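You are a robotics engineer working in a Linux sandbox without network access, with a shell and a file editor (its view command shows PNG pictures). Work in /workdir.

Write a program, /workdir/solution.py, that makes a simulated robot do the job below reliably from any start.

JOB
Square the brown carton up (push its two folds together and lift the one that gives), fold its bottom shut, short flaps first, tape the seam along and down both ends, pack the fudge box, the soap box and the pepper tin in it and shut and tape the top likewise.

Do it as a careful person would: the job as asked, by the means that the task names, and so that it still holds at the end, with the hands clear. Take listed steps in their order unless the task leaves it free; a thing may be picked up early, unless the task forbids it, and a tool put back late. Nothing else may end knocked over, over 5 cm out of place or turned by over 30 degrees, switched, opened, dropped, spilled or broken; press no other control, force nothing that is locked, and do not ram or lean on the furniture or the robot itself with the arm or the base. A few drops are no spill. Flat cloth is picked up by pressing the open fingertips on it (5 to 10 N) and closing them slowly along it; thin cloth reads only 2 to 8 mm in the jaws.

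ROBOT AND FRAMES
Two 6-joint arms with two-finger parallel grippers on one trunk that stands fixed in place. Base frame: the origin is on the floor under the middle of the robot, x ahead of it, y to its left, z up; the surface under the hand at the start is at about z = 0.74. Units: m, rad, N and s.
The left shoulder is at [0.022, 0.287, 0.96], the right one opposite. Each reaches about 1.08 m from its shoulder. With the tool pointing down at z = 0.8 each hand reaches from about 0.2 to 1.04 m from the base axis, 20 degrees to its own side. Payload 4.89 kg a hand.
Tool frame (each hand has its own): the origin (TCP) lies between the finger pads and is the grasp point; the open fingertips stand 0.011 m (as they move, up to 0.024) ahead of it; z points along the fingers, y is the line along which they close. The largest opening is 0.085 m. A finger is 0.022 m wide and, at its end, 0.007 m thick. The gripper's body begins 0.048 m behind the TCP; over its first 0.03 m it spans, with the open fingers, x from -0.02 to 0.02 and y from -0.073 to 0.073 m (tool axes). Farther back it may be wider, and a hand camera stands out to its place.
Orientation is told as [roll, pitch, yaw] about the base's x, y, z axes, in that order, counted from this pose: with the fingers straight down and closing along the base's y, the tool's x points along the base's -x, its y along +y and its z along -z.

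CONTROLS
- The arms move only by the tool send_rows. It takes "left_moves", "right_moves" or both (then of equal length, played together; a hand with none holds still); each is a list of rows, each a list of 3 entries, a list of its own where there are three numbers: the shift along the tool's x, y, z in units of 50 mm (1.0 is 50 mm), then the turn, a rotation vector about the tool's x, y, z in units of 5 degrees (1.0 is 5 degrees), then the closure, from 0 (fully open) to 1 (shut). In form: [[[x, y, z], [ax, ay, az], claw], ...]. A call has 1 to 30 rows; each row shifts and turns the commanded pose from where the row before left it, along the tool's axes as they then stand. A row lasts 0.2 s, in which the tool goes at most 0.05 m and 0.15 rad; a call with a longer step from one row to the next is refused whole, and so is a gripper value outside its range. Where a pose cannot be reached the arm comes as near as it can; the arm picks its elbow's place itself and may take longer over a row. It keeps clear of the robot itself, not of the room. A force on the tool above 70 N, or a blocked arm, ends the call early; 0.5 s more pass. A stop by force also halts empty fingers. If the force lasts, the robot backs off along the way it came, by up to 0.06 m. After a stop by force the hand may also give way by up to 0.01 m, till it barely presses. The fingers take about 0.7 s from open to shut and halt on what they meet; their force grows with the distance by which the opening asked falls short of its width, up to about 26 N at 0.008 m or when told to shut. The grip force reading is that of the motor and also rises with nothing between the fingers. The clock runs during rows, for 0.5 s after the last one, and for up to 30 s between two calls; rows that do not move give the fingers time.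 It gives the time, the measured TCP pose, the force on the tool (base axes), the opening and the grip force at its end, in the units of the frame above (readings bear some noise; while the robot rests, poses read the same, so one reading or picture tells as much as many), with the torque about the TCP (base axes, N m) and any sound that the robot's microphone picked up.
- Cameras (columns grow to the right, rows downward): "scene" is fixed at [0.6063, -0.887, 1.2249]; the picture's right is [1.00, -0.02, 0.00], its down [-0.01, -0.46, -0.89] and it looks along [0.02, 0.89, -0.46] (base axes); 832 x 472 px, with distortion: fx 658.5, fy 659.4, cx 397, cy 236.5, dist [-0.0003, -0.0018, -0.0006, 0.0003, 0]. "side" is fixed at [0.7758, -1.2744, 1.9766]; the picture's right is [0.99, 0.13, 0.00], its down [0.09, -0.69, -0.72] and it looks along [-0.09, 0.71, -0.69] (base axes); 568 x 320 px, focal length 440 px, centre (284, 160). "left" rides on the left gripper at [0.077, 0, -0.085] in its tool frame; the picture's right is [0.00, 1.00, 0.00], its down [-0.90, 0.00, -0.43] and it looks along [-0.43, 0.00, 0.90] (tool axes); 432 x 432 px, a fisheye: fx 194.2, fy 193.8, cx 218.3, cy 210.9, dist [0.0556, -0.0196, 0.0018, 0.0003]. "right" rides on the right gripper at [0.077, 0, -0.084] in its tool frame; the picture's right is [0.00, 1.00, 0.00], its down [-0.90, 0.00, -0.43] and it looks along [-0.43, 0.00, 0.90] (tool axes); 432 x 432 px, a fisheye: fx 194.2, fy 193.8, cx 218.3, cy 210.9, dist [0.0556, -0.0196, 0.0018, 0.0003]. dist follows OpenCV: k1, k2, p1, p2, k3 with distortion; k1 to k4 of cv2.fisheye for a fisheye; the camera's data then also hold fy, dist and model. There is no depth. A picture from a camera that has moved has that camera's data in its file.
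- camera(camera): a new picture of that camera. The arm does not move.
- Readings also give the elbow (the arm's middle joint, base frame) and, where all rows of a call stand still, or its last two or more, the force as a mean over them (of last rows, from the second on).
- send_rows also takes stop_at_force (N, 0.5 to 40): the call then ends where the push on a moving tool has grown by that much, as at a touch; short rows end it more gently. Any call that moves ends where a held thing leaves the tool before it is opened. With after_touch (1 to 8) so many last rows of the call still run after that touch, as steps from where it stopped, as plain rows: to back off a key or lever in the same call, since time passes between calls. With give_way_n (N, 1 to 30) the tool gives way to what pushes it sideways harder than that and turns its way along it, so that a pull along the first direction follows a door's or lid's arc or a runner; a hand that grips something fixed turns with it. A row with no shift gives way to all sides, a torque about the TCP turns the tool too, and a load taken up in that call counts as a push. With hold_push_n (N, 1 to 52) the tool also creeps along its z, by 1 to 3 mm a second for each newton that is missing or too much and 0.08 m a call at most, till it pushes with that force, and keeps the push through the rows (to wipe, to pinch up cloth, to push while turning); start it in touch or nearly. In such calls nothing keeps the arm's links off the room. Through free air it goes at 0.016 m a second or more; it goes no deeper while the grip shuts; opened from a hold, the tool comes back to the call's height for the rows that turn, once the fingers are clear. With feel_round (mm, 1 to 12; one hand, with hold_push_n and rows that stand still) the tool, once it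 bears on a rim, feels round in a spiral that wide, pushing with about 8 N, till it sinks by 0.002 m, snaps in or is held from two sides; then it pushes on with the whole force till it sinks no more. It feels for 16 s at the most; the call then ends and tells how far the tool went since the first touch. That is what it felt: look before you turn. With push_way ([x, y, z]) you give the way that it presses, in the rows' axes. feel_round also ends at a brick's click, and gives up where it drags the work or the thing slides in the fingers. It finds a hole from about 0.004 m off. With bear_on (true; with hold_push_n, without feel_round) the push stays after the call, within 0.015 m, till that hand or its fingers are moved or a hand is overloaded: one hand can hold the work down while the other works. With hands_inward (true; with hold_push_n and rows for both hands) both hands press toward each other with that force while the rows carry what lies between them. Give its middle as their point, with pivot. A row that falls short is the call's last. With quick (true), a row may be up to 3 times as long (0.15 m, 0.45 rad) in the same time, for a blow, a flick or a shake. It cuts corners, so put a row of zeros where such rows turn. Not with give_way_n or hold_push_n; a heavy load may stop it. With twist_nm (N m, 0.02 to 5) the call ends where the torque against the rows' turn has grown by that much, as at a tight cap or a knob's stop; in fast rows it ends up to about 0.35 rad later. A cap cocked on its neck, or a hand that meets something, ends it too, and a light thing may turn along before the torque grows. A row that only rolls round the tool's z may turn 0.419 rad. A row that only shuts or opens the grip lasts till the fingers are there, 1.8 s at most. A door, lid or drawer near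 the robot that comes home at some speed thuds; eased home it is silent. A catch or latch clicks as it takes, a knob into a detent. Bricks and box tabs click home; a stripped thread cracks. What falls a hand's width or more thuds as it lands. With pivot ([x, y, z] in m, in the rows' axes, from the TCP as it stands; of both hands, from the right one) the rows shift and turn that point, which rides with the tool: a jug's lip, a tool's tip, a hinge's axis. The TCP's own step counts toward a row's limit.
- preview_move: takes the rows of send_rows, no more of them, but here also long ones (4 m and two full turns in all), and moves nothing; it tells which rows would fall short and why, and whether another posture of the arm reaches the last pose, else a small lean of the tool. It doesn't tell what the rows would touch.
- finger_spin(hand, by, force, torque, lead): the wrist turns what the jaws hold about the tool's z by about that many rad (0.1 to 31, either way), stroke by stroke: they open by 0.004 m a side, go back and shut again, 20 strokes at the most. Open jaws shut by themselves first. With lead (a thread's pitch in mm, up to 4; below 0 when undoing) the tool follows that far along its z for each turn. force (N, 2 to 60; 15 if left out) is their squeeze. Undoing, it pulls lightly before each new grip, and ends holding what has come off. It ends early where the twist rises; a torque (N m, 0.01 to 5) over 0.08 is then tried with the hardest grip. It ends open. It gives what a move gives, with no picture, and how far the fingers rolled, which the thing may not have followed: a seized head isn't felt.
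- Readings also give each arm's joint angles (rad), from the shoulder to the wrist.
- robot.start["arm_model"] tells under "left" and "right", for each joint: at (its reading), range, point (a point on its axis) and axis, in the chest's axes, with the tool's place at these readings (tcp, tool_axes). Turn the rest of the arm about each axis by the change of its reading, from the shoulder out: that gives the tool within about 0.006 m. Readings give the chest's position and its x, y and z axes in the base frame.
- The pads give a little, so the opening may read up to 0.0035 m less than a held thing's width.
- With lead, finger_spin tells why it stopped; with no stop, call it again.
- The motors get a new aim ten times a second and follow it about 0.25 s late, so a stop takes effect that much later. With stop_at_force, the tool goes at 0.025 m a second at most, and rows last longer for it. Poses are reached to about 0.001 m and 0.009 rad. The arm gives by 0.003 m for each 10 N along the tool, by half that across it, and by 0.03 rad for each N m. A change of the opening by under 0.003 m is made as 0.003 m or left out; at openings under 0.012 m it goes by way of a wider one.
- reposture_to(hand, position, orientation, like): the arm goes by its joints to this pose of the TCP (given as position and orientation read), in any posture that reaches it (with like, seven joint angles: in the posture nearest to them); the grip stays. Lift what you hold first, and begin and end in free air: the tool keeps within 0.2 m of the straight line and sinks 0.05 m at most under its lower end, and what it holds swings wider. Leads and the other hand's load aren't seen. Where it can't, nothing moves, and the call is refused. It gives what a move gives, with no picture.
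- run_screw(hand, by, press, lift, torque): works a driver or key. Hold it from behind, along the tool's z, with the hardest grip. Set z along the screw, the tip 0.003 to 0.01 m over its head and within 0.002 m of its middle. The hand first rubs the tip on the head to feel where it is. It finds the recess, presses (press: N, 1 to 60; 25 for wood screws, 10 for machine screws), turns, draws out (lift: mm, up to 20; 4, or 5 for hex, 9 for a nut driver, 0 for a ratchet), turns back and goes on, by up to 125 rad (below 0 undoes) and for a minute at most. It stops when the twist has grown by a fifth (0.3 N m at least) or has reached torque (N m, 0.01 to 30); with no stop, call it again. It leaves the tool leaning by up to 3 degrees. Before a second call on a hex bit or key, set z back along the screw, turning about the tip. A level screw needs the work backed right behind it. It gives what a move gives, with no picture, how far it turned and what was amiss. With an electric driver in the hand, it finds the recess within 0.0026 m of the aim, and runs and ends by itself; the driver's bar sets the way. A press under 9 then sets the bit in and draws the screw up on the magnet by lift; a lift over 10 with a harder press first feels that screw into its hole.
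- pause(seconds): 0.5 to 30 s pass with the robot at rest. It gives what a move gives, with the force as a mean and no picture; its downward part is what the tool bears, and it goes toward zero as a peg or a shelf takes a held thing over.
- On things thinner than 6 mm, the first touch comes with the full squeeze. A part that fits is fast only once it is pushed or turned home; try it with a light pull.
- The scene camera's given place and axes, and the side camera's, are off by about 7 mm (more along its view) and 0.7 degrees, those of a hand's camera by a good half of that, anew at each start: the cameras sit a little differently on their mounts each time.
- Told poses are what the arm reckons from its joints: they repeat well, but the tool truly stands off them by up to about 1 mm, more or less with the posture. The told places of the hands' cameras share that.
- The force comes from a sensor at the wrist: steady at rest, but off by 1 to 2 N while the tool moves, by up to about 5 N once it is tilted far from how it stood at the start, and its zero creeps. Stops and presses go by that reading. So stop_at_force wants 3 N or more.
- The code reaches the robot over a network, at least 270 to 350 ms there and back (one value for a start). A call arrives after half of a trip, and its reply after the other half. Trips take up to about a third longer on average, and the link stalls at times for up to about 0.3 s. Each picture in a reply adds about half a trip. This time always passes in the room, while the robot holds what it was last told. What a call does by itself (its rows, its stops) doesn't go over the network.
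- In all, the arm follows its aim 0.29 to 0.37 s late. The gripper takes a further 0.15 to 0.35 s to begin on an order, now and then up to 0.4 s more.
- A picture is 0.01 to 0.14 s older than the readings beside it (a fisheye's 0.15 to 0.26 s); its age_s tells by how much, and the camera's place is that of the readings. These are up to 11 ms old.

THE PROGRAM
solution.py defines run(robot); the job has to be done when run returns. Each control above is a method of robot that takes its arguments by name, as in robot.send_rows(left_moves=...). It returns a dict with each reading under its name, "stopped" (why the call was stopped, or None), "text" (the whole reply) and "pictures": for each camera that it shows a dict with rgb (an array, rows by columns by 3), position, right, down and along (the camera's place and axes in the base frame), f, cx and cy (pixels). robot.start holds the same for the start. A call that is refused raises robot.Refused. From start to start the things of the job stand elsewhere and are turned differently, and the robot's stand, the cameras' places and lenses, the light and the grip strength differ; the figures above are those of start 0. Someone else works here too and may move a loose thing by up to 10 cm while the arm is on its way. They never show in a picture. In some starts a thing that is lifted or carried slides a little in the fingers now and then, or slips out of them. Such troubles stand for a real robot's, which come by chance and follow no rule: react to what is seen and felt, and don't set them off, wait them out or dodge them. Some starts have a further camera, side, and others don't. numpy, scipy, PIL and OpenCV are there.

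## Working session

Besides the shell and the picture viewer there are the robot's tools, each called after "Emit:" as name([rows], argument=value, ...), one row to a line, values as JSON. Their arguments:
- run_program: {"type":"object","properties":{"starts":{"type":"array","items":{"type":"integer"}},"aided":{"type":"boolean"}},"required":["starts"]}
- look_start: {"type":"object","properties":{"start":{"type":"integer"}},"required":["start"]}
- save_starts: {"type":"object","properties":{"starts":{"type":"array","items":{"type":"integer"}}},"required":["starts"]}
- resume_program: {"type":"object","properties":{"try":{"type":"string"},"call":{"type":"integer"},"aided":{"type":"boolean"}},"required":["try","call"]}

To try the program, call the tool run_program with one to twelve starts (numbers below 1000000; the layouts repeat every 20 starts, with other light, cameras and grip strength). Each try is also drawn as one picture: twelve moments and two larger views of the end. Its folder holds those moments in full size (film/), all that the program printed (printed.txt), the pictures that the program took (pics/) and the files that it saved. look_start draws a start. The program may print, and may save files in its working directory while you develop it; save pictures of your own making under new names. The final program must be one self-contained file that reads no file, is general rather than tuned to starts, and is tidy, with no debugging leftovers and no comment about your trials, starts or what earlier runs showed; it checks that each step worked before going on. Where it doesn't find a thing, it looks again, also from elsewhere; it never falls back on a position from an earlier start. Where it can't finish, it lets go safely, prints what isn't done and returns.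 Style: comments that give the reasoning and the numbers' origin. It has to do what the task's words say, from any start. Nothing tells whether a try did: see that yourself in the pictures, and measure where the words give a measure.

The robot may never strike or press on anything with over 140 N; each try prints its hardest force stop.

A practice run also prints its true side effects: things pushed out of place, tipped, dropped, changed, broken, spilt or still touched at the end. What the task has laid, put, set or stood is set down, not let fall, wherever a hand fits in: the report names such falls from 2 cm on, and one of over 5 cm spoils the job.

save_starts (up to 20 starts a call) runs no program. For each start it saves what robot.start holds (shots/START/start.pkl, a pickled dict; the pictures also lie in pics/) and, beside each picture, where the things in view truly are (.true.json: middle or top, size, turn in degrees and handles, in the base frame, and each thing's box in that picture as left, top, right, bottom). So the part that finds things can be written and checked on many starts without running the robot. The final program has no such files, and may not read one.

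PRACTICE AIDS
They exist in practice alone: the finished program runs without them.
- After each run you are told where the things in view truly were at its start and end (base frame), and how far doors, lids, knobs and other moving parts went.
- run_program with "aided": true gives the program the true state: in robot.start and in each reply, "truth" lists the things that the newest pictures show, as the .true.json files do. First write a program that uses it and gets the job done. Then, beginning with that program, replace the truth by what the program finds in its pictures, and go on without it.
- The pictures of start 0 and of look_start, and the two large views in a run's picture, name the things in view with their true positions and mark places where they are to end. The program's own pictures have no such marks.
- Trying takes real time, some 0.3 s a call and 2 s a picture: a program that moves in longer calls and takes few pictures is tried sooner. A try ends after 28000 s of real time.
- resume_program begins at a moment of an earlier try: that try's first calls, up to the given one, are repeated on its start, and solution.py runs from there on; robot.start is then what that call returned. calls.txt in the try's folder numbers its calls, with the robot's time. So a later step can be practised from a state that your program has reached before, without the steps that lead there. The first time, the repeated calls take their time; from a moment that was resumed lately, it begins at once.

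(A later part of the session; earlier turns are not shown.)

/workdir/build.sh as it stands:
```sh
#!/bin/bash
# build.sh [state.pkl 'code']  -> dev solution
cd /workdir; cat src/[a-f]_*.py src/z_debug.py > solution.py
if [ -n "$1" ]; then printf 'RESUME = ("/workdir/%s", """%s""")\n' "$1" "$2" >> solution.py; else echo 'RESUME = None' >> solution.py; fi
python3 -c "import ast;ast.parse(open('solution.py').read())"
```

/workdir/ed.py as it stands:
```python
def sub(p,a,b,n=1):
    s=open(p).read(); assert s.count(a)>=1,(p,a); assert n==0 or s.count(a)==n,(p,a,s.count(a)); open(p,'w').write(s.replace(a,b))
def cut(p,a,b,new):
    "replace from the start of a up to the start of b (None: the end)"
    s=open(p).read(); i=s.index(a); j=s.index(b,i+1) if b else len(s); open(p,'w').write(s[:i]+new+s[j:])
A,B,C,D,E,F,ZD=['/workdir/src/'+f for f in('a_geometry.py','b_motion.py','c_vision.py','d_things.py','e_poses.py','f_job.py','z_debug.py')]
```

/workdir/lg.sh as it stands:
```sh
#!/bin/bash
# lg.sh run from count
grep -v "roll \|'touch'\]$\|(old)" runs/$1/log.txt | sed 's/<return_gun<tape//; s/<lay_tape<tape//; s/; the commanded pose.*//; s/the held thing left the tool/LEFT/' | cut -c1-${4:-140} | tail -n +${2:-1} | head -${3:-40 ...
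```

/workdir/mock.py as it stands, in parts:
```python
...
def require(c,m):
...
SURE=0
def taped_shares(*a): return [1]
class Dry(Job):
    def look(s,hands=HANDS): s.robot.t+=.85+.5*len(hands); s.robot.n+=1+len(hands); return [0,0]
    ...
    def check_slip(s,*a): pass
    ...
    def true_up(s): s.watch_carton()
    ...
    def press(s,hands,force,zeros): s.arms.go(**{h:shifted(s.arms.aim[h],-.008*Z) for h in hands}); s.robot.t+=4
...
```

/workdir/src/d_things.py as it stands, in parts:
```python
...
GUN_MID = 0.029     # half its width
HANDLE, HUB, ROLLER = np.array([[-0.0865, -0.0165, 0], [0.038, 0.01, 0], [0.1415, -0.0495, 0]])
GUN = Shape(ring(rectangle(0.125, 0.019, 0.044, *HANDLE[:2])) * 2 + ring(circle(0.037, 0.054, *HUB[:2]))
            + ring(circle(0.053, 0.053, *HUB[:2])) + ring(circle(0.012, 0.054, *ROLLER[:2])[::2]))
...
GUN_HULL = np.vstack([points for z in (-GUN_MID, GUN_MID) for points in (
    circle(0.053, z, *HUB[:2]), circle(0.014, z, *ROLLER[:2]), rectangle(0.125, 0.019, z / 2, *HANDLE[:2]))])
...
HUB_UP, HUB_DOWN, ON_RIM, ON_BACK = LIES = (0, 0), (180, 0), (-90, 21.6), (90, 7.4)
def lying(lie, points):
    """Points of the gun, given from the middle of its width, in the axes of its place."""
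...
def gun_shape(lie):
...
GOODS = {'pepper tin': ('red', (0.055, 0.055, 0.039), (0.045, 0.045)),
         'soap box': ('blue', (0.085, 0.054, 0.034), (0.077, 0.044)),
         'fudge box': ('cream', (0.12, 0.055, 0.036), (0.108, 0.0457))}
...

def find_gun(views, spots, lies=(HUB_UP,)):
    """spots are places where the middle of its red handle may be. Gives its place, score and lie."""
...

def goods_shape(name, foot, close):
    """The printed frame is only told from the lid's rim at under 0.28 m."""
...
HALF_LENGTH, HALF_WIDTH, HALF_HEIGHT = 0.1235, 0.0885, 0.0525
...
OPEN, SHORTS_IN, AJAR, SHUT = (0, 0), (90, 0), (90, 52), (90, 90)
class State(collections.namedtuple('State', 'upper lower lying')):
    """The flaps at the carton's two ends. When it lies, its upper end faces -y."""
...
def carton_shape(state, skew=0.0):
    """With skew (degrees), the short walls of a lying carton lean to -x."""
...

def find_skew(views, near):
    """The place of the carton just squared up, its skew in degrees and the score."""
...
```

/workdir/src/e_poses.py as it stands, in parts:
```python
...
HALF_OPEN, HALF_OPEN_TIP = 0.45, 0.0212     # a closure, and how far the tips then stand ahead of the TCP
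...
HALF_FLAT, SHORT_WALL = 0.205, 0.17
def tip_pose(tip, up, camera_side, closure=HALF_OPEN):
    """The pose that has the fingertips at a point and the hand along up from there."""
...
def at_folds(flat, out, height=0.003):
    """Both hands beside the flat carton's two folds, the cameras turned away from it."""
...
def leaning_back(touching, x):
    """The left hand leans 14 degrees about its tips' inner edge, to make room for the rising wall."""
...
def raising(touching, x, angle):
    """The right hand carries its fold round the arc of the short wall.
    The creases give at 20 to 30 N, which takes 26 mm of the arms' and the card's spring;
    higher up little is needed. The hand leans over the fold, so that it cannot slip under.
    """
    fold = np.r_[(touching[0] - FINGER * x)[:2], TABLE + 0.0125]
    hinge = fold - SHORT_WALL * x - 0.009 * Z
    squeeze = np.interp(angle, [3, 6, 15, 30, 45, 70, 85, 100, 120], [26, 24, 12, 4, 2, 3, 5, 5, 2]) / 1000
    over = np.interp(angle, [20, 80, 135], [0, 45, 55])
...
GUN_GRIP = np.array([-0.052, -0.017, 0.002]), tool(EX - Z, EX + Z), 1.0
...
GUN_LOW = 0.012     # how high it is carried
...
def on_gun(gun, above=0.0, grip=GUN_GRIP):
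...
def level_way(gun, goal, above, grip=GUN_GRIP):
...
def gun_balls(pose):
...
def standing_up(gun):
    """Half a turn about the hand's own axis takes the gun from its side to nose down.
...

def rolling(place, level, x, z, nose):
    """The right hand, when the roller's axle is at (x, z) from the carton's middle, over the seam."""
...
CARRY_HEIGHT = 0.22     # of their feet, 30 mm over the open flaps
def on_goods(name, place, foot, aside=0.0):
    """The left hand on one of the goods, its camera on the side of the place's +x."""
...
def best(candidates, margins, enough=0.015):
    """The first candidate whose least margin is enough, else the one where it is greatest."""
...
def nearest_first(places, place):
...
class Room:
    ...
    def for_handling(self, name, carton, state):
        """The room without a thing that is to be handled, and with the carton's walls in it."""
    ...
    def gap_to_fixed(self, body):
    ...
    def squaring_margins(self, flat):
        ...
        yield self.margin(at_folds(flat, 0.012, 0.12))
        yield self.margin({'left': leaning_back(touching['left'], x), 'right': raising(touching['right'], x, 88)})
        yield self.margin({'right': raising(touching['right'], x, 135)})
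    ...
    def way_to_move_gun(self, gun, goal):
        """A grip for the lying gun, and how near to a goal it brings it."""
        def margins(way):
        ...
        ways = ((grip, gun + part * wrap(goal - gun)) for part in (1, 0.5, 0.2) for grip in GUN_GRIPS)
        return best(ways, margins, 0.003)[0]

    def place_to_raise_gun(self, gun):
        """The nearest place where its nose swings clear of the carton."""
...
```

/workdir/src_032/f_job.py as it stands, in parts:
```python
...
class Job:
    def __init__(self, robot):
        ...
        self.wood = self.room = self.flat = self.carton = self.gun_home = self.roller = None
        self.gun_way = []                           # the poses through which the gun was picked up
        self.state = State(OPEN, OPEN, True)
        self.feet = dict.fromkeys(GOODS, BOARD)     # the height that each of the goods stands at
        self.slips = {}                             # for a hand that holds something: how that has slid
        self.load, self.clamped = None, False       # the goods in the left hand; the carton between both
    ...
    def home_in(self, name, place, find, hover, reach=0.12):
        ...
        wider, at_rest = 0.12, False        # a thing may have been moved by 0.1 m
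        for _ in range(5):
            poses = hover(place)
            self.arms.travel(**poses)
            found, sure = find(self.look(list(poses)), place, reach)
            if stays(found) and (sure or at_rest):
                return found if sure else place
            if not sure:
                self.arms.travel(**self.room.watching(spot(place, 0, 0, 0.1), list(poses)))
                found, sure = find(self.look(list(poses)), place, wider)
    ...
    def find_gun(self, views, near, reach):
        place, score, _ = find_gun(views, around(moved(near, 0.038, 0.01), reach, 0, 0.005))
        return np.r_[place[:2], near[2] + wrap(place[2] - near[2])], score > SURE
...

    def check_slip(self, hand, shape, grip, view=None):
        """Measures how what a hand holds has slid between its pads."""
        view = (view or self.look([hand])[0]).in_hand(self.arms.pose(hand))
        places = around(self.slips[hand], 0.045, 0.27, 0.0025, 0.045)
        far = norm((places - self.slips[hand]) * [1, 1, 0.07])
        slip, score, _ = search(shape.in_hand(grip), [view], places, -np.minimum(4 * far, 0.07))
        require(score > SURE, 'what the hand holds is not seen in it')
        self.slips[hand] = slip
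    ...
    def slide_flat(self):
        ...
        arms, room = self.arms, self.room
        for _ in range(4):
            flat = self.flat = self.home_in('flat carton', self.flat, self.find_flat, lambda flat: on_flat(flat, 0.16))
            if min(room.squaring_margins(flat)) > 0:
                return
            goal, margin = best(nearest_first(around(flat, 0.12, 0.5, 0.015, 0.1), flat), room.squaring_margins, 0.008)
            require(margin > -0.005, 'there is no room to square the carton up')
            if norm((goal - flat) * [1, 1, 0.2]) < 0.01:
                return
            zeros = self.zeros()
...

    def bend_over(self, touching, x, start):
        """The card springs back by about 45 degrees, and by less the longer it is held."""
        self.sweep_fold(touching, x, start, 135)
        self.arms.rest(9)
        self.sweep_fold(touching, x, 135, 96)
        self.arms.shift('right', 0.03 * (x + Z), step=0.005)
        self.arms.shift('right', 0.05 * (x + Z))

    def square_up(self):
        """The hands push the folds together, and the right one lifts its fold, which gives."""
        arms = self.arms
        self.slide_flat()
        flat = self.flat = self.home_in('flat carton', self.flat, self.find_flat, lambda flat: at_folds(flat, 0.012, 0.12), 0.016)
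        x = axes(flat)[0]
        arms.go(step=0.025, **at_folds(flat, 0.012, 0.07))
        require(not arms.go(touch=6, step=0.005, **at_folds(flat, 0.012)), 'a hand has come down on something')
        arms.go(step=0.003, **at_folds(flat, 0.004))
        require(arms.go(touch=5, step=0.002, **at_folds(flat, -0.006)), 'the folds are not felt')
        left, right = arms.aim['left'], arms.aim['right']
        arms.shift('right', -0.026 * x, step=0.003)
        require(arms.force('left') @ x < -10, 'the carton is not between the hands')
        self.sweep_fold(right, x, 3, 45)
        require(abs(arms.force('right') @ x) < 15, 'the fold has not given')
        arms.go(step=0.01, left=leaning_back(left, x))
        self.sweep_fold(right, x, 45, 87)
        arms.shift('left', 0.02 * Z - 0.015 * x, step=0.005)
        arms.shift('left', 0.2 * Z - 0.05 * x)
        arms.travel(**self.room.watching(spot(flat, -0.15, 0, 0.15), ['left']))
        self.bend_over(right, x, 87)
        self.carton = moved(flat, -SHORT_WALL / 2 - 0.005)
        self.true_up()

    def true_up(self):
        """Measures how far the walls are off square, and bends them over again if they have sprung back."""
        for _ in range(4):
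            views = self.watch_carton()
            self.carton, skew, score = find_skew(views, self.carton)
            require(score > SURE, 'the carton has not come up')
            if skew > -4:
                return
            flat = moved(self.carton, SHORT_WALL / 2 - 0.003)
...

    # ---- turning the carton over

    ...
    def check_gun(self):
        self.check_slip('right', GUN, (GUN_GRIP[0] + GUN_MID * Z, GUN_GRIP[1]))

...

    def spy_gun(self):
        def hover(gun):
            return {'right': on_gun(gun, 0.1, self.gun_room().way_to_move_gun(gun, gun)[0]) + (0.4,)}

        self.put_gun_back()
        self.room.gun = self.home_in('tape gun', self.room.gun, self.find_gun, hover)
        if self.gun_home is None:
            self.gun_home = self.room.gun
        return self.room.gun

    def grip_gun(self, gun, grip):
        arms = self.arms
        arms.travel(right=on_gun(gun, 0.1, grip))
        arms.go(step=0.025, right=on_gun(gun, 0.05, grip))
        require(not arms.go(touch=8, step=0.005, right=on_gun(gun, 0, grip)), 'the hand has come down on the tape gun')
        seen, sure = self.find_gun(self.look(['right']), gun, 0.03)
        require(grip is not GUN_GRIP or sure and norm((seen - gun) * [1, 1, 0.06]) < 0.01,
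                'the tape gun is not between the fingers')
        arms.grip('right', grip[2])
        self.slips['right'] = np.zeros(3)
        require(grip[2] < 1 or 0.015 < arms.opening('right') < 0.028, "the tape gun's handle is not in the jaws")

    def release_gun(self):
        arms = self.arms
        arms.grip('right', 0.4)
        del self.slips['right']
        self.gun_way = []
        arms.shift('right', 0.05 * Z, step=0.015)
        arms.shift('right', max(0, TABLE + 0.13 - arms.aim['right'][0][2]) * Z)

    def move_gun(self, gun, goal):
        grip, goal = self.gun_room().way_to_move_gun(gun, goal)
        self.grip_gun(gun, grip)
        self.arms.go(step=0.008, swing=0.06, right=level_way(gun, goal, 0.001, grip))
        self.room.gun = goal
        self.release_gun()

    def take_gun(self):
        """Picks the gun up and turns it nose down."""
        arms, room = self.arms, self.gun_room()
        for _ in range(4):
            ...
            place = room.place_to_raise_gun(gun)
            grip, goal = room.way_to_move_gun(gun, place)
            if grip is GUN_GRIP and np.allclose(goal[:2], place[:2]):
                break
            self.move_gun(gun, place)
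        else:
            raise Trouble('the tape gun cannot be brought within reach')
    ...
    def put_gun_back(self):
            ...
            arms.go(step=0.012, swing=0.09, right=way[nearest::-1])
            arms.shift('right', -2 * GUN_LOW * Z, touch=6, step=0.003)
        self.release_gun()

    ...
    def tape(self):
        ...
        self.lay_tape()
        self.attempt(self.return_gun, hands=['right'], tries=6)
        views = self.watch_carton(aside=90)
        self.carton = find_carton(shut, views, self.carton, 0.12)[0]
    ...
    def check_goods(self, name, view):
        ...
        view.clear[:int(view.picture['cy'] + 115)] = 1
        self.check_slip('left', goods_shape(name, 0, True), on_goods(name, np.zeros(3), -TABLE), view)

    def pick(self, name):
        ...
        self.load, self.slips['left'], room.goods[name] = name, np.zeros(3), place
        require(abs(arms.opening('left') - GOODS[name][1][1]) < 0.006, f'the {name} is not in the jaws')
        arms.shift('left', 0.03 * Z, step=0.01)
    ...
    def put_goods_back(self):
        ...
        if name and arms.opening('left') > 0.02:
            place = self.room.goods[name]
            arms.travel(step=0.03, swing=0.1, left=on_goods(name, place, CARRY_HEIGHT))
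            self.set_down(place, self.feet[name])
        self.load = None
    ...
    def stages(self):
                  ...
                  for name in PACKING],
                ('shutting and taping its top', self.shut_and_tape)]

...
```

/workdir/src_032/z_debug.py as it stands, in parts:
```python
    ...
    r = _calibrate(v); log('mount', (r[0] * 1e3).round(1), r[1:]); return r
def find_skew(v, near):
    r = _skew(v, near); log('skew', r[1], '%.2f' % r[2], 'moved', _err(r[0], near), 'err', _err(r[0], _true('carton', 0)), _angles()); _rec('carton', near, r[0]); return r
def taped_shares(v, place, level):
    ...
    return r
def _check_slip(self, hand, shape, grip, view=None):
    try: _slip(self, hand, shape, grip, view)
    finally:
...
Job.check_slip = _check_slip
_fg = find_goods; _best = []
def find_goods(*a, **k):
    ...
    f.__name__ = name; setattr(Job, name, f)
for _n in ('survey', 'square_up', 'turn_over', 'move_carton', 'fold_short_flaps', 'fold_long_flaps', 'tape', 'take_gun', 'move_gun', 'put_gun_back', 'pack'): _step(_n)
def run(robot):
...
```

```bash
cd /workdir && grep -n -B12 -A8 "PRINT tape, try 1" runs/032_start119/log.txt | cut -c1-150; echo; grep -h -B5 "snap" runs/032_start109/log.txt | tail -7 | cut -c1-150
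```

```text
184-1024 481    roll -131 46 n58 at [-135.   -1.   43.] F [-5.6  2.6  2. ] FL [-1.  0. 16.] 0
185-1026 482    roll -130 29 n58 at [-135.   -0.   25.] F [-6.7  2.   3.1] FL [-1.  0. 16.] 1
186-1028 483    roll -130 9 n58 at [-135.   -1.    6.] F [-5.3  1.8  1.9] FL [-1.  1. 16.] 1
187-1028 484   ! move_roller<roll<lay_tape<tape ['heard: snap, rip']
188-1030 484    roll -129 -8 n58 at [-134.   -1.  -13.] F [-6.1  2.4  2.2] FL [-1.  0. 16.] 1
189-1032 485    roll -128 -8 n50 at [-132.   -0.  -12.] F [-5.   2.9  0.7] FL [-1. -0. 16.] 0
190-1034 486    roll -126 -8 n47 at [-132.   -0.  -12.] F [-5.9  1.9  0.7] FL [-1.  1. 16.] 0
191-1035 487    roll -125 -9 n44 at [-131.   -1.  -11.] F [-9.2  0.9  3. ] FL [ 0.  0. 16.] 0
192-1036 488    roll -126 -9 n41 at [-132.   -1.  -10.] F [-10.7   2.2   4.7] FL [ 1. -0. 16.] 0
193-1038 489    roll -129 -9 n38 at [-135.   -1.  -10.] F [-10.5   1.6   5.2] FL [ 0. -0. 16.] 0
194-1039 490    roll -132 -9 n35 at [-138.   -0.   -9.] F [-10.8   1.4   7.7] FL [ 1. -0. 16.] 0
195-1041 491    roll -134 -9 n32 at [-140.   -0.   -8.] F [-12.2   1.3   9.2] FL [ 1.  0. 15.] 0
196:1041 491 PRINT tape, try 1: the roller is caught
197-1041 491 >> put_gun_back
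198-1043 492    roll -160 -9 n32 at [-159.   -1.  -10.] F [-0.9  2.8  2. ] FL [ 0. -0. 16.] 0
199-1047 495   ! move_roller<leave_seam<put_gun_back<free ['heard: snap']
200-1056 497    roll 190 110 n-10 at [193.   2. 109.] F [-0.8  1.4  2.5] FL [ 0. -0. -1.] 0
201-1059 500 check_gun<put_gun_back<free_hands slip 0.55/46 [ 1.4 -0.4  2.5] true dz dx [ 2.  1. -0.]
202-1071 504   ! put_gun_back<free_hands ['touch']
203-1088 510 >> tape
204-1092 514 find_carton<tape carton 0.50/64 moved [8 -0 0.7] err [6 -4 0.9] 

 956 465    roll -131 29 n58 at [-136.    1.   27.] F [-8.  -1.3  2.9] FL [-2. -1. 18.] 1
 958 466    roll -130 9 n58 at [-136.    1.    7.] F [-9.4 -2.   2.6] FL [-3. -1. 18.] 1
 958 467   ! move_roller<roll<lay_tape<tape ['heard: snap, rip']
 960 467    roll -130 -8 n58 at [-136.    1.  -11.] F [-9.4 -1.3  2.9] FL [-2. -1. 18.] 1
 962 468    roll -129 -8 n50 at [-135.    1.  -12.] F [-8.6 -1.1  1.2] FL [-3. -1. 18.] 0
 964 469    roll -127 -8 n47 at [-135.    1.  -12.] F [-8.5 -0.7  1.4] FL [-3. -1. 18.] 0
 964 470   ! move_roller<roll<lay_tape<tape ['heard: snap']
```

```bash
cd /workdir && cat > p1.py <<'EOF'
from ed import *
cut(D,'def find_gun(','def goods_shape','''def gun_colours(lie, views, places):
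    """From 0 to 0.7: how red the handle and hub are, and how orange the roll, as far as they face up."""
    red = [HANDLE + np.outer(span(0.052, 0.013), EX)] + [circle(0.025, 0.025, *HUB[:2])[::2]] * (lie == HUB_UP)
    face = circle(0.045, 0.024 * np.cos(rad(lie[0])), *HUB[:2])
    roll = lying(lie, face[2:7] if lie == HUB_DOWN else face)       # the plate hides the rest
    return (0.5 * share('red', views, places, lying(lie, np.vstack(red)))
            + 0.2 * share('orange', views, places, roll[roll[:, 2] > 0.045]))


def find_gun(views, spots, lie=HUB_UP):
    """spots are places where its red hub may be or, unless that is up, the middle of its red handle."""
    mark, radius, height, count = (HUB, 0.025, 0.054, 150) if lie == HUB_UP else (HANDLE, 0.006, 0.03, 500)
    spots = spots[np.argsort(-share('red', views, spots, circle(radius, height)[::2]))[:count]]
    yaws = np.outer(span(np.pi, 0.06), Z)
    places = ((to_base(yaws, -mark) + spots[:, None]) * [1, 1, 0] + yaws).reshape(-1, 3)
    colours = gun_colours(lie, views, places)
    likely = np.argsort(-colours)[:800]
    return search(gun_shape(lie), views, places[likely], colours[likely])


def find_fallen_gun(views, spots):
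    """Its place, its lie and whether they are sure. Edges alone fit a wrong lie nearly as well."""
    def found(lie):
        place, score, _ = find_gun(views, spots, lie)
        colours = gun_colours(lie, views, place)
        return score + colours, place, lie, score > SURE and colours > 0.3

    return max(map(found, LIES), key=lambda f: f[0])[1:]


''')
cut(D,'def find_skew(','def taped_shares','''def find_skew(views, base, reach):
    """For the carton being squared up: the place of the wall that it lies on, its skew in degrees and the score."""
    def at(skew, base, reach):
        lead = -HALF_WIDTH * np.sin(rad(skew))
        places = around(moved(base, lead), reach, 0.12, 0.008, 0.06)
        place, score, _ = search(carton_shape(State(OPEN, OPEN, True), skew), views, places, tries=2)
        return moved(place, -lead), skew, score

    base, skew, _ = max((at(skew, base, reach) for skew in range(-78, 7, 6)), key=lambda found: found[2])
    return max((at(skew + more, base, 0.008) for more in range(-4, 5, 2)), key=lambda found: found[2])


''')
sub(E,'''    higher up little is needed. The hand leans over the fold, so that it cannot slip under.
''','''    then little is needed. Near the upright, the hand leans over the fold and bears down on it:
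    that keeps the fold from slipping under, and the carton from sliding.
''')
sub(E,"[3, 6, 15, 30, 45, 70, 85, 100, 120], [26, 24, 12, 4, 2, 3, 5, 5, 2]","[3, 6, 15, 30, 45, 60, 75, 100, 120, 135], [26, 24, 12, 4, 2, 6, 10, 10, 6, 3]")
sub(E,"raising(touching['right'], x, 88)})","raising(touching['right'], x, 86)})")
sub(E,'''def rolling(place, level''','''def onto_rim(gun):
    """A quarter turn about its handle takes a gun from hub down onto its roll's rim."""
    middle, (position, rotation) = spot(gun, *HANDLE[:2], GUN_MID), on_gun(gun)
    hull = to_base(gun, lying(HUB_DOWN, GUN_HULL)) - middle
    for angle in range(15, 91, 15):
        q = turn(rad(angle) * axes(gun)[0])
        yield middle + q @ (position - middle) + (0.002 - GUN_MID - (hull @ q[2]).min()) * Z, q @ rotation


def tipping(gun, lie):
    """Where fingertips go to push a gun that stands on edge over onto its plate, and where it then lies.

    Pushed 0.04 m above its hub it tips rather than slides, and it falls from 29 degrees on.
    """
    hub, side = to_base(gun, lying(lie, HUB)), -np.sign(lie[0])
    points = [hub + side * out * axes(gun)[1] + above * Z for out, above in ((0.07, 0.12), (0.07, 0.04), (-0.04, 0.04))]
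    return points, moved(gun, 0, -0.1 * side, -side * rad(lie[1]) / 2)


def rolling(place, level''')
sub(E,'''        """A grip for the lying gun, and how near to a goal it brings it."""''','''        """A grip for the lying gun and how near to a goal it brings it, with their margin."""''')
sub(E,"        return best(ways, margins, 0.003)[0]\n","        return best(ways, margins, 0.003)\n")
cut(E,'    def place_to_raise_gun',None,'''    def way_to_touch(self, points):
        """Poses of the right hand with its fingertips at some points; leaning, it reaches farther."""
        home = unit((SHOULDER['right'] - points[0]) * [1, 1, 0])
        ways = ([tip_pose(point, lean(home, leant), turn(rad(camera) * Z) @ home, 0.85) for point in points]
                for leant in (0, 15, 30, 45) for camera in (180, 135, -135, 0))
        return best(ways, lambda way: self.way_margins('right', way), 0.003)

    def place_for_gun(self, gun, margins, yaws, enough):
        """The nearest place on the table's right part that has enough room."""
        spots = grid(np.arange(0.7, 0.85, 0.02), [0.14, 0.18, 0.22], rad(yaws))
        places = np.c_[to_base(self.table, spots * [1, 1, 0])[:, :2], self.table[2] + spots[:, 2]]
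        return best(np.vstack([gun, nearest_first(places, gun)]), margins, enough)[0]

    def gun_margins(self, way):
        yield min(gap_to_blocks(gun_balls(pose), *self.carton) for pose in way)
        yield from self.way_margins('right', way)

    def place_to_raise_gun(self, gun):
        """Where its nose swings clear of the carton."""
        return self.place_for_gun(gun, lambda place: self.gun_margins([on_gun(place, GUN_LOW), *standing_up(place)][::2]),
                                  range(55, 100, 10), 0.012)

    def place_to_right_gun(self, gun, lie):
        """Where a fallen gun can be turned onto its next side, and then lies well on the table."""
        def margins(place):
            if lie == HUB_DOWN:
                yield from self.gun_margins([on_gun(place, 0.1), on_gun(place), *onto_rim(place)][::-1])
            else:
                points, end = tipping(place, lie)
                yield to_own(self.table, to_base(end, np.array([HANDLE, HUB])))[:, 1].min() - 0.04
                yield gap_to_blocks(gun_balls(on_gun(end)), *self.carton)
                yield self.way_to_touch(points)[1]

        return self.place_for_gun(gun, margins, range(-15, 120, 15), 0.003)
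''')

sub(F,'''        self.gun_way = []                           # the poses through which the gun was picked up
''','''        self.gun_way = []                           # the poses through which the gun was picked up
        self.gun_astray = False                     # it may have fallen, and lie anyhow
''')
cut(F,'    def bend_over(','    # ---- turning the carton over','''    def bend_over(self, touching, x, start):
        """Up to the upright, the left hand keeps the carton from sliding; then it has to make way.

        The card springs back by about 45 degrees, and by less the longer it is held.
        """
        arms = self.arms
        self.sweep_fold(touching, x, start, 84)
        arms.go(step=0.005, right=raising(touching, x, 92), left=shifted(arms.aim['left'], 0.02 * Z - 0.03 * x))
        arms.shift('left', 0.2 * Z - 0.04 * x)
        arms.travel(**self.room.watching(spot(self.flat, -0.15, 0, 0.15), ['left']))
        self.sweep_fold(touching, x, 92, 135)
        arms.rest(9)
        self.sweep_fold(touching, x, 135, 96)
        arms.shift('right', 0.03 * (x + Z), step=0.005)
        arms.shift('right', 0.05 * (x + Z))

    def push_folds(self):
        """The hands push the folds together, and the right one lifts its fold, which gives."""
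        arms = self.arms
        self.slide_flat()
        flat = self.flat = self.home_in('flat carton', self.flat, self.find_flat,
                                        lambda flat: at_folds(flat, 0.012, 0.12), 0.016)
        x = axes(flat)[0]
        arms.go(step=0.025, **at_folds(flat, 0.012, 0.07))
        require(not arms.go(touch=6, step=0.005, **at_folds(flat, 0.012)), 'a hand has come down on something')
        arms.go(step=0.003, **at_folds(flat, 0.004))
        require(arms.go(touch=5, step=0.002, **at_folds(flat, -0.006)), 'the folds are not felt')
        left, right = arms.aim['left'], arms.aim['right']
        arms.shift('right', -0.026 * x, step=0.003)
        require(arms.force('left') @ x < -10, 'the carton is not between the hands')
        self.carton = moved(flat, -SHORT_WALL / 2)
        self.sweep_fold(right, x, 3, 45)
        require(abs(arms.force('right') @ x) < 15, 'the fold has not given')
        arms.go(step=0.01, left=leaning_back(left, x))
        self.bend_over(right, x, 45)

    def bend_again(self, angle):
        """The right hand comes down beside its fold, wherever the walls have sprung back to."""
        arms, x, start = self.arms, axes(self.flat)[0], max(angle - 15, 3)
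        touching = at_folds(self.flat, 0)
        poses = {'left': shifted(leaning_back(touching['left'], x), -0.006 * x),
                 'right': shifted(raising(touching['right'], x, start), 0.02 * x)}
        arms.travel(**{hand: shifted(pose, 0.03 * SIDE[hand] * x + 0.15 * Z) + (HALF_OPEN,) for hand, pose in poses.items()})
        require(not arms.go(touch=8, step=0.005, **poses), 'a hand has come down on something')
        arms.shift('right', -0.02 * x, step=0.005)
        self.bend_over(touching['right'], x, start)

    def square_up(self):
        """Measures how far the walls are off square, and bends them over again if they have sprung back."""
        if self.carton is None:
            self.push_folds()
        for _ in range(4):
            views = self.watch_carton()
            for reach in (0.04, 0.14):
                base, skew, score = find_skew(views, self.carton, reach)
                if score > SURE:
                    break
            else:
                self.carton = None
                raise Trouble('the carton has not come up')
            self.carton, self.flat = base, moved(base, SHORT_WALL / 2)
            if skew > -4:
                return
            self.bend_again(90 + skew)
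        raise Trouble('the carton does not stay square')

''')
cut(F,'    def spy_gun(','    def take_gun(','''    def spy_gun(self):
        def hover(gun):
            (grip, _), _ = self.gun_room().way_to_move_gun(gun, gun)
            return {'right': on_gun(gun, 0.1, grip) + (0.4,)}

        self.put_gun_back()
        if self.gun_astray:
            self.recover_gun()
        self.gun_astray = True      # till it has been laid down in good order
        self.room.gun = self.home_in('tape gun', self.room.gun, self.find_gun, hover)
        if self.gun_home is None:
            self.gun_home = self.room.gun
        return self.room.gun

    def reach_for_gun(self, gun, grip):
        arms = self.arms
        arms.travel(right=on_gun(gun, 0.1, grip) + (0.4,))
        arms.go(step=0.025, right=on_gun(gun, 0.05, grip))
        require(not arms.go(touch=8, step=0.005, right=on_gun(gun, 0, grip)), 'the hand has come down on the tape gun')

    def grip_gun(self, grip):
        self.arms.grip('right', grip[2])
        self.slips['right'] = np.zeros(3)
        # The handle is 19 by 30 mm.
        require(grip[2] < 1 or 0.015 < self.arms.opening('right') < 0.036, "the tape gun's handle is not in the jaws")

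    def release_gun(self):
        arms = self.arms
        arms.grip('right', 0.4)
        del self.slips['right']
        self.gun_way = []
        arms.shift('right', -0.05 * arms.aim['right'][1][:, 2], step=0.01)
        arms.shift('right', max(0, TABLE + 0.13 - arms.aim['right'][0][2]) * Z)

    def move_gun(self, gun, goal):
        (grip, goal), _ = self.gun_room().way_to_move_gun(gun, goal)
        self.reach_for_gun(gun, grip)
        self.grip_gun(grip)
        self.arms.go(step=0.008, swing=0.06, right=level_way(gun, goal, 0.001, grip))
        self.room.gun = goal
        self.release_gun()

    def seek_gun(self):
        """Looks round from where it was last known to be. Gives its place and lie."""
        room = self.room
        for near in (room.gun, *(moved(room.table, x, 0.12) for x in (0.9, 0.7, 0.45, 0.25))):
            with contextlib.suppress(Trouble):
                self.arms.travel(**room.watching(spot(near), ['right'], aside=0))
                gun, lie, sure = find_fallen_gun(self.look(['right']), around(near, 0.3, 0, 0.006))
                if sure:
                    room.gun = gun
                    return gun, lie
        raise Trouble('the tape gun is not found')

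    def recover_gun(self):
        """Lays a fallen gun hub up and within reach again, with a look after each step."""
        for _ in range(12):
            gun, lie = self.seek_gun()
            room = self.gun_room()
            in_reach = room.way_to_move_gun(gun, gun)[1] > 0
            if lie == HUB_UP and in_reach:
                return
            place = None if lie == HUB_UP else room.place_to_right_gun(gun, lie)
            if place is not None and norm(wrap(place - gun) * [1, 1, 0.1]) < 0.01:
                self.right_gun(gun, lie)
            elif in_reach:
                self.move_gun(gun, place)
            else:
                self.drag_gun(gun, lie)
        raise Trouble('the tape gun cannot be laid hub up')

    def right_gun(self, gun, lie):
        arms = self.arms
        if lie == HUB_DOWN:
            self.reach_for_gun(gun, GUN_GRIP)
            self.grip_gun(GUN_GRIP)
            arms.go(step=0.012, swing=0.09, right=list(onto_rim(gun)))
            self.release_gun()
        else:
            above, beside, beyond = self.gun_room().way_to_touch(tipping(gun, lie)[0])[0]
            arms.travel(right=above)
            require(not arms.go(touch=6, step=0.005, right=beside), 'the hand has come down on the tape gun')
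            arms.go(touch=15, step=0.005, right=beyond)
            arms.shift('right', 0.08 * Z)

    def drag_gun(self, gun, lie):
        """Fingertips pressed on its roll with twice its weight draw it nearer."""
        arms, top = self.arms, to_base(gun, lying(lie, HUB - 0.012 * EY))
        top[2] = TABLE + lying(lie, GUN_HULL)[:, 2].max()
        pull = (spot(self.room.table, 0.74, 0.12) - top) * [1, 1, 0]
        pull *= min(1, 0.1 / norm(pull))
        (above, on, _), margin = self.gun_room().way_to_touch([top + 0.06 * Z, top - 0.01 * Z, top + pull])
        require(margin > -0.02, 'the tape gun is out of reach')
        arms.travel(right=above)
        zeros = self.zeros()
        require(arms.go(touch=5, step=0.005, right=on), 'the tape gun is not felt')
        self.press(['right'], 13, zeros)
        arms.shift('right', pull, step=0.005)
        self.lift_off(['right'])

''')
sub(F,'''            grip, goal = room.way_to_move_gun(gun, place)
            if grip is GUN_GRIP and np.allclose(goal[:2], place[:2]):
                break
            self.move_gun(gun, place)
''','''            (grip, goal), _ = room.way_to_move_gun(gun, place)
            if grip is GUN_GRIP and np.allclose(goal[:2], place[:2]):
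                break
            self.move_gun(gun, place)
''')
sub(F,'''        self.grip_gun(gun, grip)
        self.gun_way = level_way''','''        self.reach_for_gun(gun, grip)
        seen, sure = self.find_gun(self.look(['right']), gun, 0.03)
        require(sure and norm((seen - gun) * [1, 1, 0.06]) < 0.01, 'the tape gun is not between the fingers')
        self.grip_gun(grip)
        self.gun_way = level_way''')
sub(F,'''            arms.shift('right', -2 * GUN_LOW * Z, touch=6, step=0.003)
''','''            self.gun_astray = not arms.shift('right', -2 * GUN_LOW * Z, touch=6, step=0.003)
''')
sub(F,'''        for _ in range(4):
            gun = self.spy_gun()
            if norm(gun[:2] - self.gun_home[:2]) < 0.025 and abs(wrap(gun[2] - self.gun_home[2])) < 0.25:
                self.gun_home = None
                return
            self.move_gun(gun, self.gun_home)
        raise Trouble('the tape gun is not in its place')
''','''        for _ in range(5):
            gun = self.spy_gun()
            if norm(gun[:2] - self.gun_home[:2]) < 0.025 and abs(wrap(gun[2] - self.gun_home[2])) < 0.25:
                self.gun_home, self.gun_astray = None, False
                return
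            self.move_gun(gun, self.gun_home)
        raise Trouble('the tape gun is not in its place')
''')
sub(F,"around(moved(near, 0.038, 0.01), reach, 0, 0.005)","around(moved(near, *HUB[:2]), reach, 0, 0.005)")
sub(F,'''        self.attempt(self.return_gun, hands=['right'], tries=6)
        views = self.watch_carton(aside=90)''','''        with contextlib.suppress(Trouble):      # the seam is none the worse, and this is tried again at the end
            self.attempt(self.return_gun, hands=['right'])
        views = self.watch_carton(aside=90)''')
sub(F,'''                ('shutting and taping its top', self.shut_and_tape)]''','''                ('shutting and taping its top', self.shut_and_tape),
                ('putting the tape gun back', lambda: self.gun_home is None or self.attempt(self.return_gun))]''')
sub(ZD,'''def find_skew(v, near):
    r = _skew(v, near);''','''def find_skew(v, near, reach):
    r = _skew(v, near, reach);''')
sub(ZD,"_fg = find_goods; _best = []",'''_ffg = find_fallen_gun
def find_fallen_gun(v, spots):
    r = _ffg(v, spots); t = _T.get('red tape gun', {}); log('fallen gun', r[1:], to_own(_J[0].room.table, spot(r[0]))[:2], '%.0f' % deg(wrap(r[0][2] - _J[0].room.table[2])), 'err', _err(r[0], _true('gun', 0), 2 * np.pi), 'z', t.get('centre', [0, 0, 0])[2]); _rec('fallen', r[0], r[0], r[1]); return r
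_fg = find_goods; _best = []''')
sub(ZD,"'take_gun', 'move_gun',","'take_gun', 'move_gun', 'right_gun', 'drag_gun', 'recover_gun', 'bend_again',")
EOF
python3 p1.py && ./build.sh && grep -n "true_up\|grip_gun" src/*.py mock.py
```

```text
src/f_job.py:433:    def grip_gun(self, grip):
src/f_job.py:450:        self.grip_gun(grip)
src/f_job.py:488:            self.grip_gun(GUN_GRIP)
src/f_job.py:529:        self.grip_gun(grip)
mock.py:50:                if j.carton is not None and any(t in s.w.split('<')[0] for t in('home_in','put_gun','spy_gun','pack','pick','set_down','take_gun','grip_gun','release_gun')):
mock.py:74:    def true_up(s): s.watch_carton()
```

```bash
cd /workdir && cat > p2.py <<'EOF'
from ed import *
sub(F,'''    def check_slip(self, hand, shape, grip, view=None):
        """Measures how what a hand holds has slid between its pads."""
        view = (view or self.look([hand])[0]).in_hand(self.arms.pose(hand))
''','''    def check_slip(self, hand, shape, grip, view, least):
        """Measures how what a hand holds has slid between its pads."""
        view = view.in_hand(self.arms.pose(hand))
''')
sub(F,"require(score > SURE, 'what the hand holds is not seen in it')","require(score > least, 'what the hand holds is not seen in it')")
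sub(F,"self.check_slip('right', GUN, (GUN_GRIP[0] + GUN_MID * Z, GUN_GRIP[1]))","self.check_slip('right', GUN, (GUN_GRIP[0] + GUN_MID * Z, GUN_GRIP[1]), self.look(['right'])[0], SURE)")
sub(F,"on_goods(name, np.zeros(3), -TABLE), view)","on_goods(name, np.zeros(3), -TABLE), view, 0.3)")
sub(F,'''        self.slips = {}  ''','''        self.homes = {}                             # for the goods: the place and height that they were first taken from
        self.slips = {}  ''')
sub(F,'''        require(abs(arms.opening('left') - GOODS[name][1][1]) < 0.006,''','''        self.homes.setdefault(name, (place, foot))
        require(abs(arms.opening('left') - GOODS[name][1][1]) < 0.006,''')
sub(F,'''            place = self.room.goods[name]
            arms.travel(step=0.03, swing=0.1, left=on_goods(name, place, CARRY_HEIGHT))
            self.set_down(place, self.feet[name])''','''            place, foot = self.homes[name]
            arms.travel(step=0.03, swing=0.1, left=on_goods(name, place, CARRY_HEIGHT))
            self.set_down(place, foot)''')
sub(ZD,'''def _check_slip(self, hand, shape, grip, view=None):
    try: _slip(self, hand, shape, grip, view)''','''def _check_slip(self, hand, shape, grip, view, least):
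    try: _slip(self, hand, shape, grip, view, least)''')
sub('mock.py',"    def true_up(s): s.watch_carton()\n","")
sub('mock.py',"SURE=0\n","SURE=0\ndef find_skew(v,base,reach): return base,0,1\ndef find_fallen_gun(v,spots): return spots[len(spots)//2],HUB_UP,True\n")
sub('mock.py',"'grip_gun',","'reach_for_gun',")
EOF
python3 p2.py && ./build.sh && cat > t36.py <<'EOF'
from vt import *
# planning of the gun's recovery over the layouts
for k in map(int,sys.argv[1:]):
    r,l=layout(k); out=[]
    for lower in (OPEN,):
      c=r.work_place(lower); R=r.for_handling('tape gun',c,State(AJAR,lower,False))
      for lie,(dx,dy,dyaw) in ((HUB_DOWN,(0,-.05,0)),(ON_RIM,(0,-.05,20)),(ON_BACK,(-.03,-.03,-20)),(ON_RIM,(-.05,0,-100))):
        g=moved(r.gun,dx,dy,rad(dyaw)); t=time.time(); tr=''
        for n in range(10):
            reach=R.way_to_move_gun(g,g)[1]>0
            if lie==HUB_UP: tr+='.' if reach else '!'; break
            p=R.place_to_right_gun(g,lie)
            if norm(wrap(p-g)*[1,1,.1])<.01:
                if lie==HUB_DOWN:
                    m=min(R.gun_margins([on_gun(g,.1),on_gun(g),*onto_rim(g)])); o=to_own(R.table,spot(g)); tr+='R(%.2f %.2f %.0f m%.0f)'%(o[0],o[1],deg(wrap(g[2]-R.table[2])),m*1e3); lie=ON_RIM
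                else:
                    pts,e=tipping(g,lie); tr+='T(m%.0f)'%(R.way_to_touch(pts)[1]*1e3); g=e; lie=HUB_UP
            elif reach: (grip,g),m=R.way_to_move_gun(g,p); tr+='m' if m>-.005 else 'M'
            else: tr+='D'; break
        out.append(tr+' %.0fs'%(time.time()-t))
    print(k,*out,sep=' | ',flush=True)
EOF
nproc; (for s in "0 1 2 3 4" "5 6 7 8 9" "10 11 12 13 14" "15 16 17 18 19"; do timeout 500 python3 t36.py $s & done; wait) | sort -n
```

```text
2
0 | mR(0.72 0.18 75 m1)T(m9). 1s | T(m8). 0s | T(m37). 0s | T(m7). 0s
1 | mR(0.80 0.14 60 m1)mT(m7). 1s | T(m8). 0s | T(m6). 0s | mT(m6). 0s
2 | mR(0.74 0.14 30 m1)mT(m7). 1s | T(m7). 0s | T(m42). 0s | mT(m6). 0s
3 | mR(0.74 0.22 75 m1)T(m7). 1s | T(m7). 0s | T(m24). 0s | mT(m6). 0s
4 | mR(0.74 0.14 75 m1)mT(m7). 1s | T(m8). 0s | T(m56). 0s | mT(m6). 0s
5 | mR(0.74 0.18 75 m1)T(m8). 1s | mT(m6). 0s | T(m25). 0s | T(m7). 0s
6 | mR(0.72 0.22 90 m-15)T(m17). 1s | T(m17). 0s | T(m42). 0s | T(m19). 0s
7 | mR(0.74 0.18 75 m1)T(m7). 1s | T(m6). 0s | T(m29). 0s | mT(m6). 0s
8 | mR(0.74 0.22 75 m1)T(m7). 1s | T(m9). 0s | T(m31). 0s | mT(m7). 0s
9 | mR(0.78 0.14 30 m1)mT(m7). 1s | T(m8). 0s | T(m4). 0s | T(m7). 0s
10 | mR(0.74 0.18 75 m1)T(m7). 1s | T(m8). 0s | T(m9). 0s | mT(m7). 0s
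11 | mR(0.74 0.14 75 m1)mT(m8). 1s | T(m8). 0s | T(m54). 0s | mT(m7). 0s
12 | mR(0.84 0.14 15 m1)mT(m5). 1s | T(m7). 0s | T(m33). 0s | T(m7). 0s
13 | mR(0.72 0.14 75 m1)mT(m7). 1s | T(m7). 0s | T(m36). 0s | mT(m6). 0s
14 | mR(0.78 0.14 30 m1)mT(m7). 1s | T(m7). 0s | T(m43). 0s | T(m7). 0s
15 | mR(0.74 0.18 75 m1)T(m7). 1s | T(m7). 0s | T(m46). 0s | T(m7). 0s
16 | mR(0.82 0.14 60 m1)mT(m7). 1s | T(m7)! 0s | T(m22). 0s | mT(m6). 0s
17 | mR(0.74 0.22 75 m1)T(m7). 1s | T(m7). 0s | T(m25). 0s | T(m7). 0s
18 | mR(0.74 0.14 75 m1)mT(m7). 1s | T(m6). 0s | T(m18). 0s | T(m7). 0s
19 | mR(0.70 0.18 75 m1)T(m8). 1s | T(m7). 0s | T(m58). 0s | T(m7). 0s
```

```bash
cd /workdir && cat > t37.py <<'EOF'
from vt import *
r,l=layout(0); c=r.work_place(OPEN); R=r.for_handling('tape gun',c,State(AJAR,OPEN,False))
g=R.place_to_right_gun(moved(r.gun,0,-.05),HUB_DOWN)
for p in [on_gun(g),*onto_rim(g)]:
    q=joints('right',p); B=balls('right',q); i=np.argmin([R.gap_to_fixed(b[None]) for b in B])
    print('%.3f'%R.margin({'right':p}),i,len(B),'%.3f'%(p[0][2]-TABLE),q.round(2),(fingers(p)[:,2]-fingers(p)[:,3]).min()-TABLE)
EOF
python3 t37.py
```

```text
0.038 30 33 0.031 [-0.34  0.84  1.87  3.28  1.    2.45] 0.013636038969321085
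0.047 32 33 0.052 [-0.39  0.79  1.82  3.01  0.83  2.49] 0.0347256527708254
0.048 32 33 0.068 [-0.43  0.79  1.75  2.73  0.67  2.5 ] 0.05083543559605552
0.043 32 33 0.080 [-0.46  0.8   1.68  2.42  0.52  2.46] 0.06286753236814724
0.033 32 33 0.086 [-0.49  0.84  1.59  2.04  0.39  2.34] 0.06989807072432208
0.019 32 33 0.086 [-0.5   0.91  1.44  1.48  0.29  2.07] 0.06314586532577349
0.001 32 33 0.081 [-0.5   1.08  1.16  0.66  0.24  1.57] 0.051000000000000045
```

```bash
cd /workdir && cat > p3.py <<'EOF'
from ed import *
sub(E,"(0.002 - GUN_MID - (hull @ q[2]).min())","(0.004 - GUN_MID - (hull @ q[2]).min())")
sub(E,'''                yield from self.gun_margins([on_gun(place, 0.1), on_gun(place), *onto_rim(place)][::-1])
''','''                way = [on_gun(place, 0.1), on_gun(place), *onto_rim(place)]
                yield from self.gun_margins(way[::-1])
                yield np.sin(joints('right', way[-1])[4]) - 0.6     # a wrist whose axes line up has to whirl round
''')
sub(E,"range(-15, 120, 15), 0.003)","range(-15, 120, 15), 0.002)")
EOF
python3 p3.py; sed -i 's/        yield from self.gun_margins(way\[::-1\])/        yield from self.gun_margins(way[::-1])/' src/e_poses.py; (for s in "0 1 2 3 4 5 6 7 8 9" "10 11 12 13 14 15 16 17 18 19"; do timeout 500 python3 t36.py $s 2>&1 & done; wait) | sort -n | cut -d'|' -f1-2 | paste - - - -
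```

```text
                  ~~~~~~~^^^^^^^^^^^	                  ~~~~~~~^^^^^^^^^^^	                 ~~~~~~~~~~~~~~~~~~~~~~~~^^^	                 ~~~~~~~~~~~~~~~~~~~~~~~~^^^
           ~~~~^^^^^^^^^^^^^^^^^^^^^^^^^^^^^^^^^^^^^^^^^^^^^^^^^^^^^^^^^^^^^^^	           ~~~~^^^^^^^^^^^^^^^^^^^^^^^^^^^^^^^^^^^^^^^^^^^^^^^^^^^^^^^^^^^^^^^	           ~~~~~~~~~~~~~~~~~~^^^^^^^^^^^^^^^^^^^^^^^^^^^^^^^^^^^^^^^^^^	           ~~~~~~~~~~~~~~~~~~^^^^^^^^^^^^^^^^^^^^^^^^^^^^^^^^^^^^^^^^^^
    for margin in margins(candidate):	    for margin in margins(candidate):	    p=R.place_to_right_gun(g,lie)	    p=R.place_to_right_gun(g,lie)
    return best(np.vstack([gun, nearest_first(places, gun)]), margins, enough)[0]	    return best(np.vstack([gun, nearest_first(places, gun)]), margins, enough)[0]	    return self.place_for_gun(gun, margins, range(-15, 120, 15), 0.002)	    return self.place_for_gun(gun, margins, range(-15, 120, 15), 0.002)
    yield np.sin(joints('right', way[-1])[4]) - 0.6     # a wrist whose axes line up has to whirl round	    yield np.sin(joints('right', way[-1])[4]) - 0.6     # a wrist whose axes line up has to whirl round	  File "/workdir/src/e_poses.py", line 262, in best	  File "/workdir/src/e_poses.py", line 262, in best
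  File "/workdir/src/e_poses.py", line 479, in place_for_gun	  File "/workdir/src/e_poses.py", line 479, in place_for_gun	  File "/workdir/src/e_poses.py", line 496, in margins	  File "/workdir/src/e_poses.py", line 496, in margins
  File "/workdir/src/e_poses.py", line 503, in place_to_right_gun	  File "/workdir/src/e_poses.py", line 503, in place_to_right_gun	  File "/workdir/t36.py", line 12, in <module>	  File "/workdir/t36.py", line 12, in <module>
0 | mR(0.82 0.18 15 m3)T(m7). 0s 	Traceback (most recent call last):	Traceback (most recent call last):	TypeError: 'NoneType' object is not subscriptable
TypeError: 'NoneType' object is not subscriptable	10 | mR(0.84 0.18 30 m3)T(m6). 0s 	11 | mR(0.82 0.18 30 m3)T(m7). 0s 	
```

```bash
cd /workdir && cat > p3.py <<'EOF'
from ed import *
sub(E,'''                yield from self.gun_margins(way[::-1])
                yield np.sin(joints('right', way[-1])[4]) - 0.6     # a wrist whose axes line up has to whirl round
''','''                q = joints('right', way[-1])
                yield -1.0 if q is None else np.sin(q[4]) - 0.6     # a wrist whose axes line up has to whirl round
                yield from self.gun_margins(way[::-1])
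''')
EOF
python3 p3.py; (for s in "0 1 2 3 4 5 6 7 8 9" "10 11 12 13 14 15 16 17 18 19"; do timeout 500 python3 t36.py $s 2>&1 & done; wait) | sort -n | cut -d'|' -f1-2 | paste - - - - | cut -c1-200; grep -n "take_gun\|return gun 1\|return gun, try 1\|PRINT" runs/032_start7/log.txt | head; ls runs/032_start7/state_4*; ls runs/032_start110/state*; ./lg.sh 032_start7 1 400 | grep -A3 -B6 "return gun, try 1"
```

```text
0 | mR(0.82 0.18 15 m3)T(m7). 0s 	1 | mR(0.84 0.18 15 m3)T(m6). 0s 	2 | mR(0.84 0.18 30 m3)T(m6). 0s 	3 | mR(0.82 0.18 30 m3)T(m6). 0s 
4 | mR(0.84 0.18 30 m2)T(m6). 0s 	5 | mR(0.84 0.14 15 m3)mT(m5). 0s 	6 | mR(0.80 0.18 105 m-14)T(m21). 0s 	7 | mR(0.82 0.18 30 m3)T(m6). 0s 
8 | mR(0.82 0.18 30 m3)T(m7). 0s 	9 | mR(0.82 0.18 30 m3)T(m7). 0s 	10 | mR(0.84 0.18 30 m3)T(m6). 0s 	11 | mR(0.82 0.18 30 m3)T(m7). 0s 
12 | mR(0.84 0.18 30 m3)T(m6). 0s 	13 | mR(0.84 0.18 30 m3)T(m6). 0s 	14 | mR(0.82 0.18 30 m3)T(m6). 0s 	15 | mR(0.78 0.18 30 m3)T(m6). 0s 
16 | mR(0.82 0.18 30 m2)T(m6). 0s 	17 | mR(0.82 0.18 30 m3)T(m6). 0s 	18 | mR(0.84 0.18 30 m3)T(m6). 0s 	19 | mR(0.82 0.18 15 m3)T(m6). 0s 
27: 238 103 >> take_gun
28: 248 106 spy_gun<take_gun<tape gun 0.70/56 True  moved [3 -3 -0.1] err [1 -2 0.1]
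29: 256 111 grip_gun<take_gun<tape gun 0.71/50 True  moved [-3 -2 1.6] err [-2 -4 1.8]
30: 271 117 check_gun<take_gun<tape slip 0.67/42 [ 0.1  0.1 -2.6] true dz dx [ 3. -2. -1.]
135: 813 375 >> take_gun
136: 822 378 spy_gun<take_gun<tape gun 0.68/54 True  moved [1 -0 -0.0] err [1 -2 0.6]
137: 830 383 grip_gun<take_gun<tape gun 0.74/50 True  moved [-3 -1 1.1] err [-2 -3 1.7]
138: 845 389 check_gun<take_gun<tape slip 0.70/42 [-1.   0.5 -2.2] true dz dx [ 1. -0. -1.]
192: 982 464 PRINT return gun, try 1: what the hand held has left it
204:1073 500 PRINT return gun, try 2: the tape gun is not found
runs/032_start7/state_43.pkl
runs/032_start7/state_453.pkl
runs/032_start7/state_464.pkl
runs/032_start7/state_470.pkl
runs/032_start110/state_0.pkl
runs/032_start110/state_129.pkl
runs/032_start110/state_132.pkl
runs/032_start110/state_15.pkl
runs/032_start110/state_172.pkl
runs/032_start110/state_43.pkl
runs/032_start110/state_46.pkl
runs/032_start110/state_86.pkl
runs/032_start110/state_89.pkl
 938 441 check_gun<land slip 0.58/44 [ 5.  -1.1  0.6] true dz dx [ 1. -0. -0.]
 950 450   ! move_roller<roll ['heard: snap, rip']
 956 453   ! move_roller<roll ['heard: snap']
 957 453 >> put_gun_back
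 975 462 check_gun<put_gun_back<spy_gun<return_gu slip 0.68/44 [-1.2  1.  -0.8] true dz dx [ 0.  1. -0.]
 979 464   ! put_gun_back<spy_gun ['stopped in row 15 (right hand): LEFT
 982 464 PRINT return gun, try 1: what the hand held has left it
 982 464 >> put_gun_back
1000 473 spy_gun gun 0.38/57 False  moved [36 -119 -1.2] err [-82 -58 -79.7]
1008 476 spy_gun gun 0.37/64 False  moved [-58 -99 -2.6] err [-81 37 -81.0]
```

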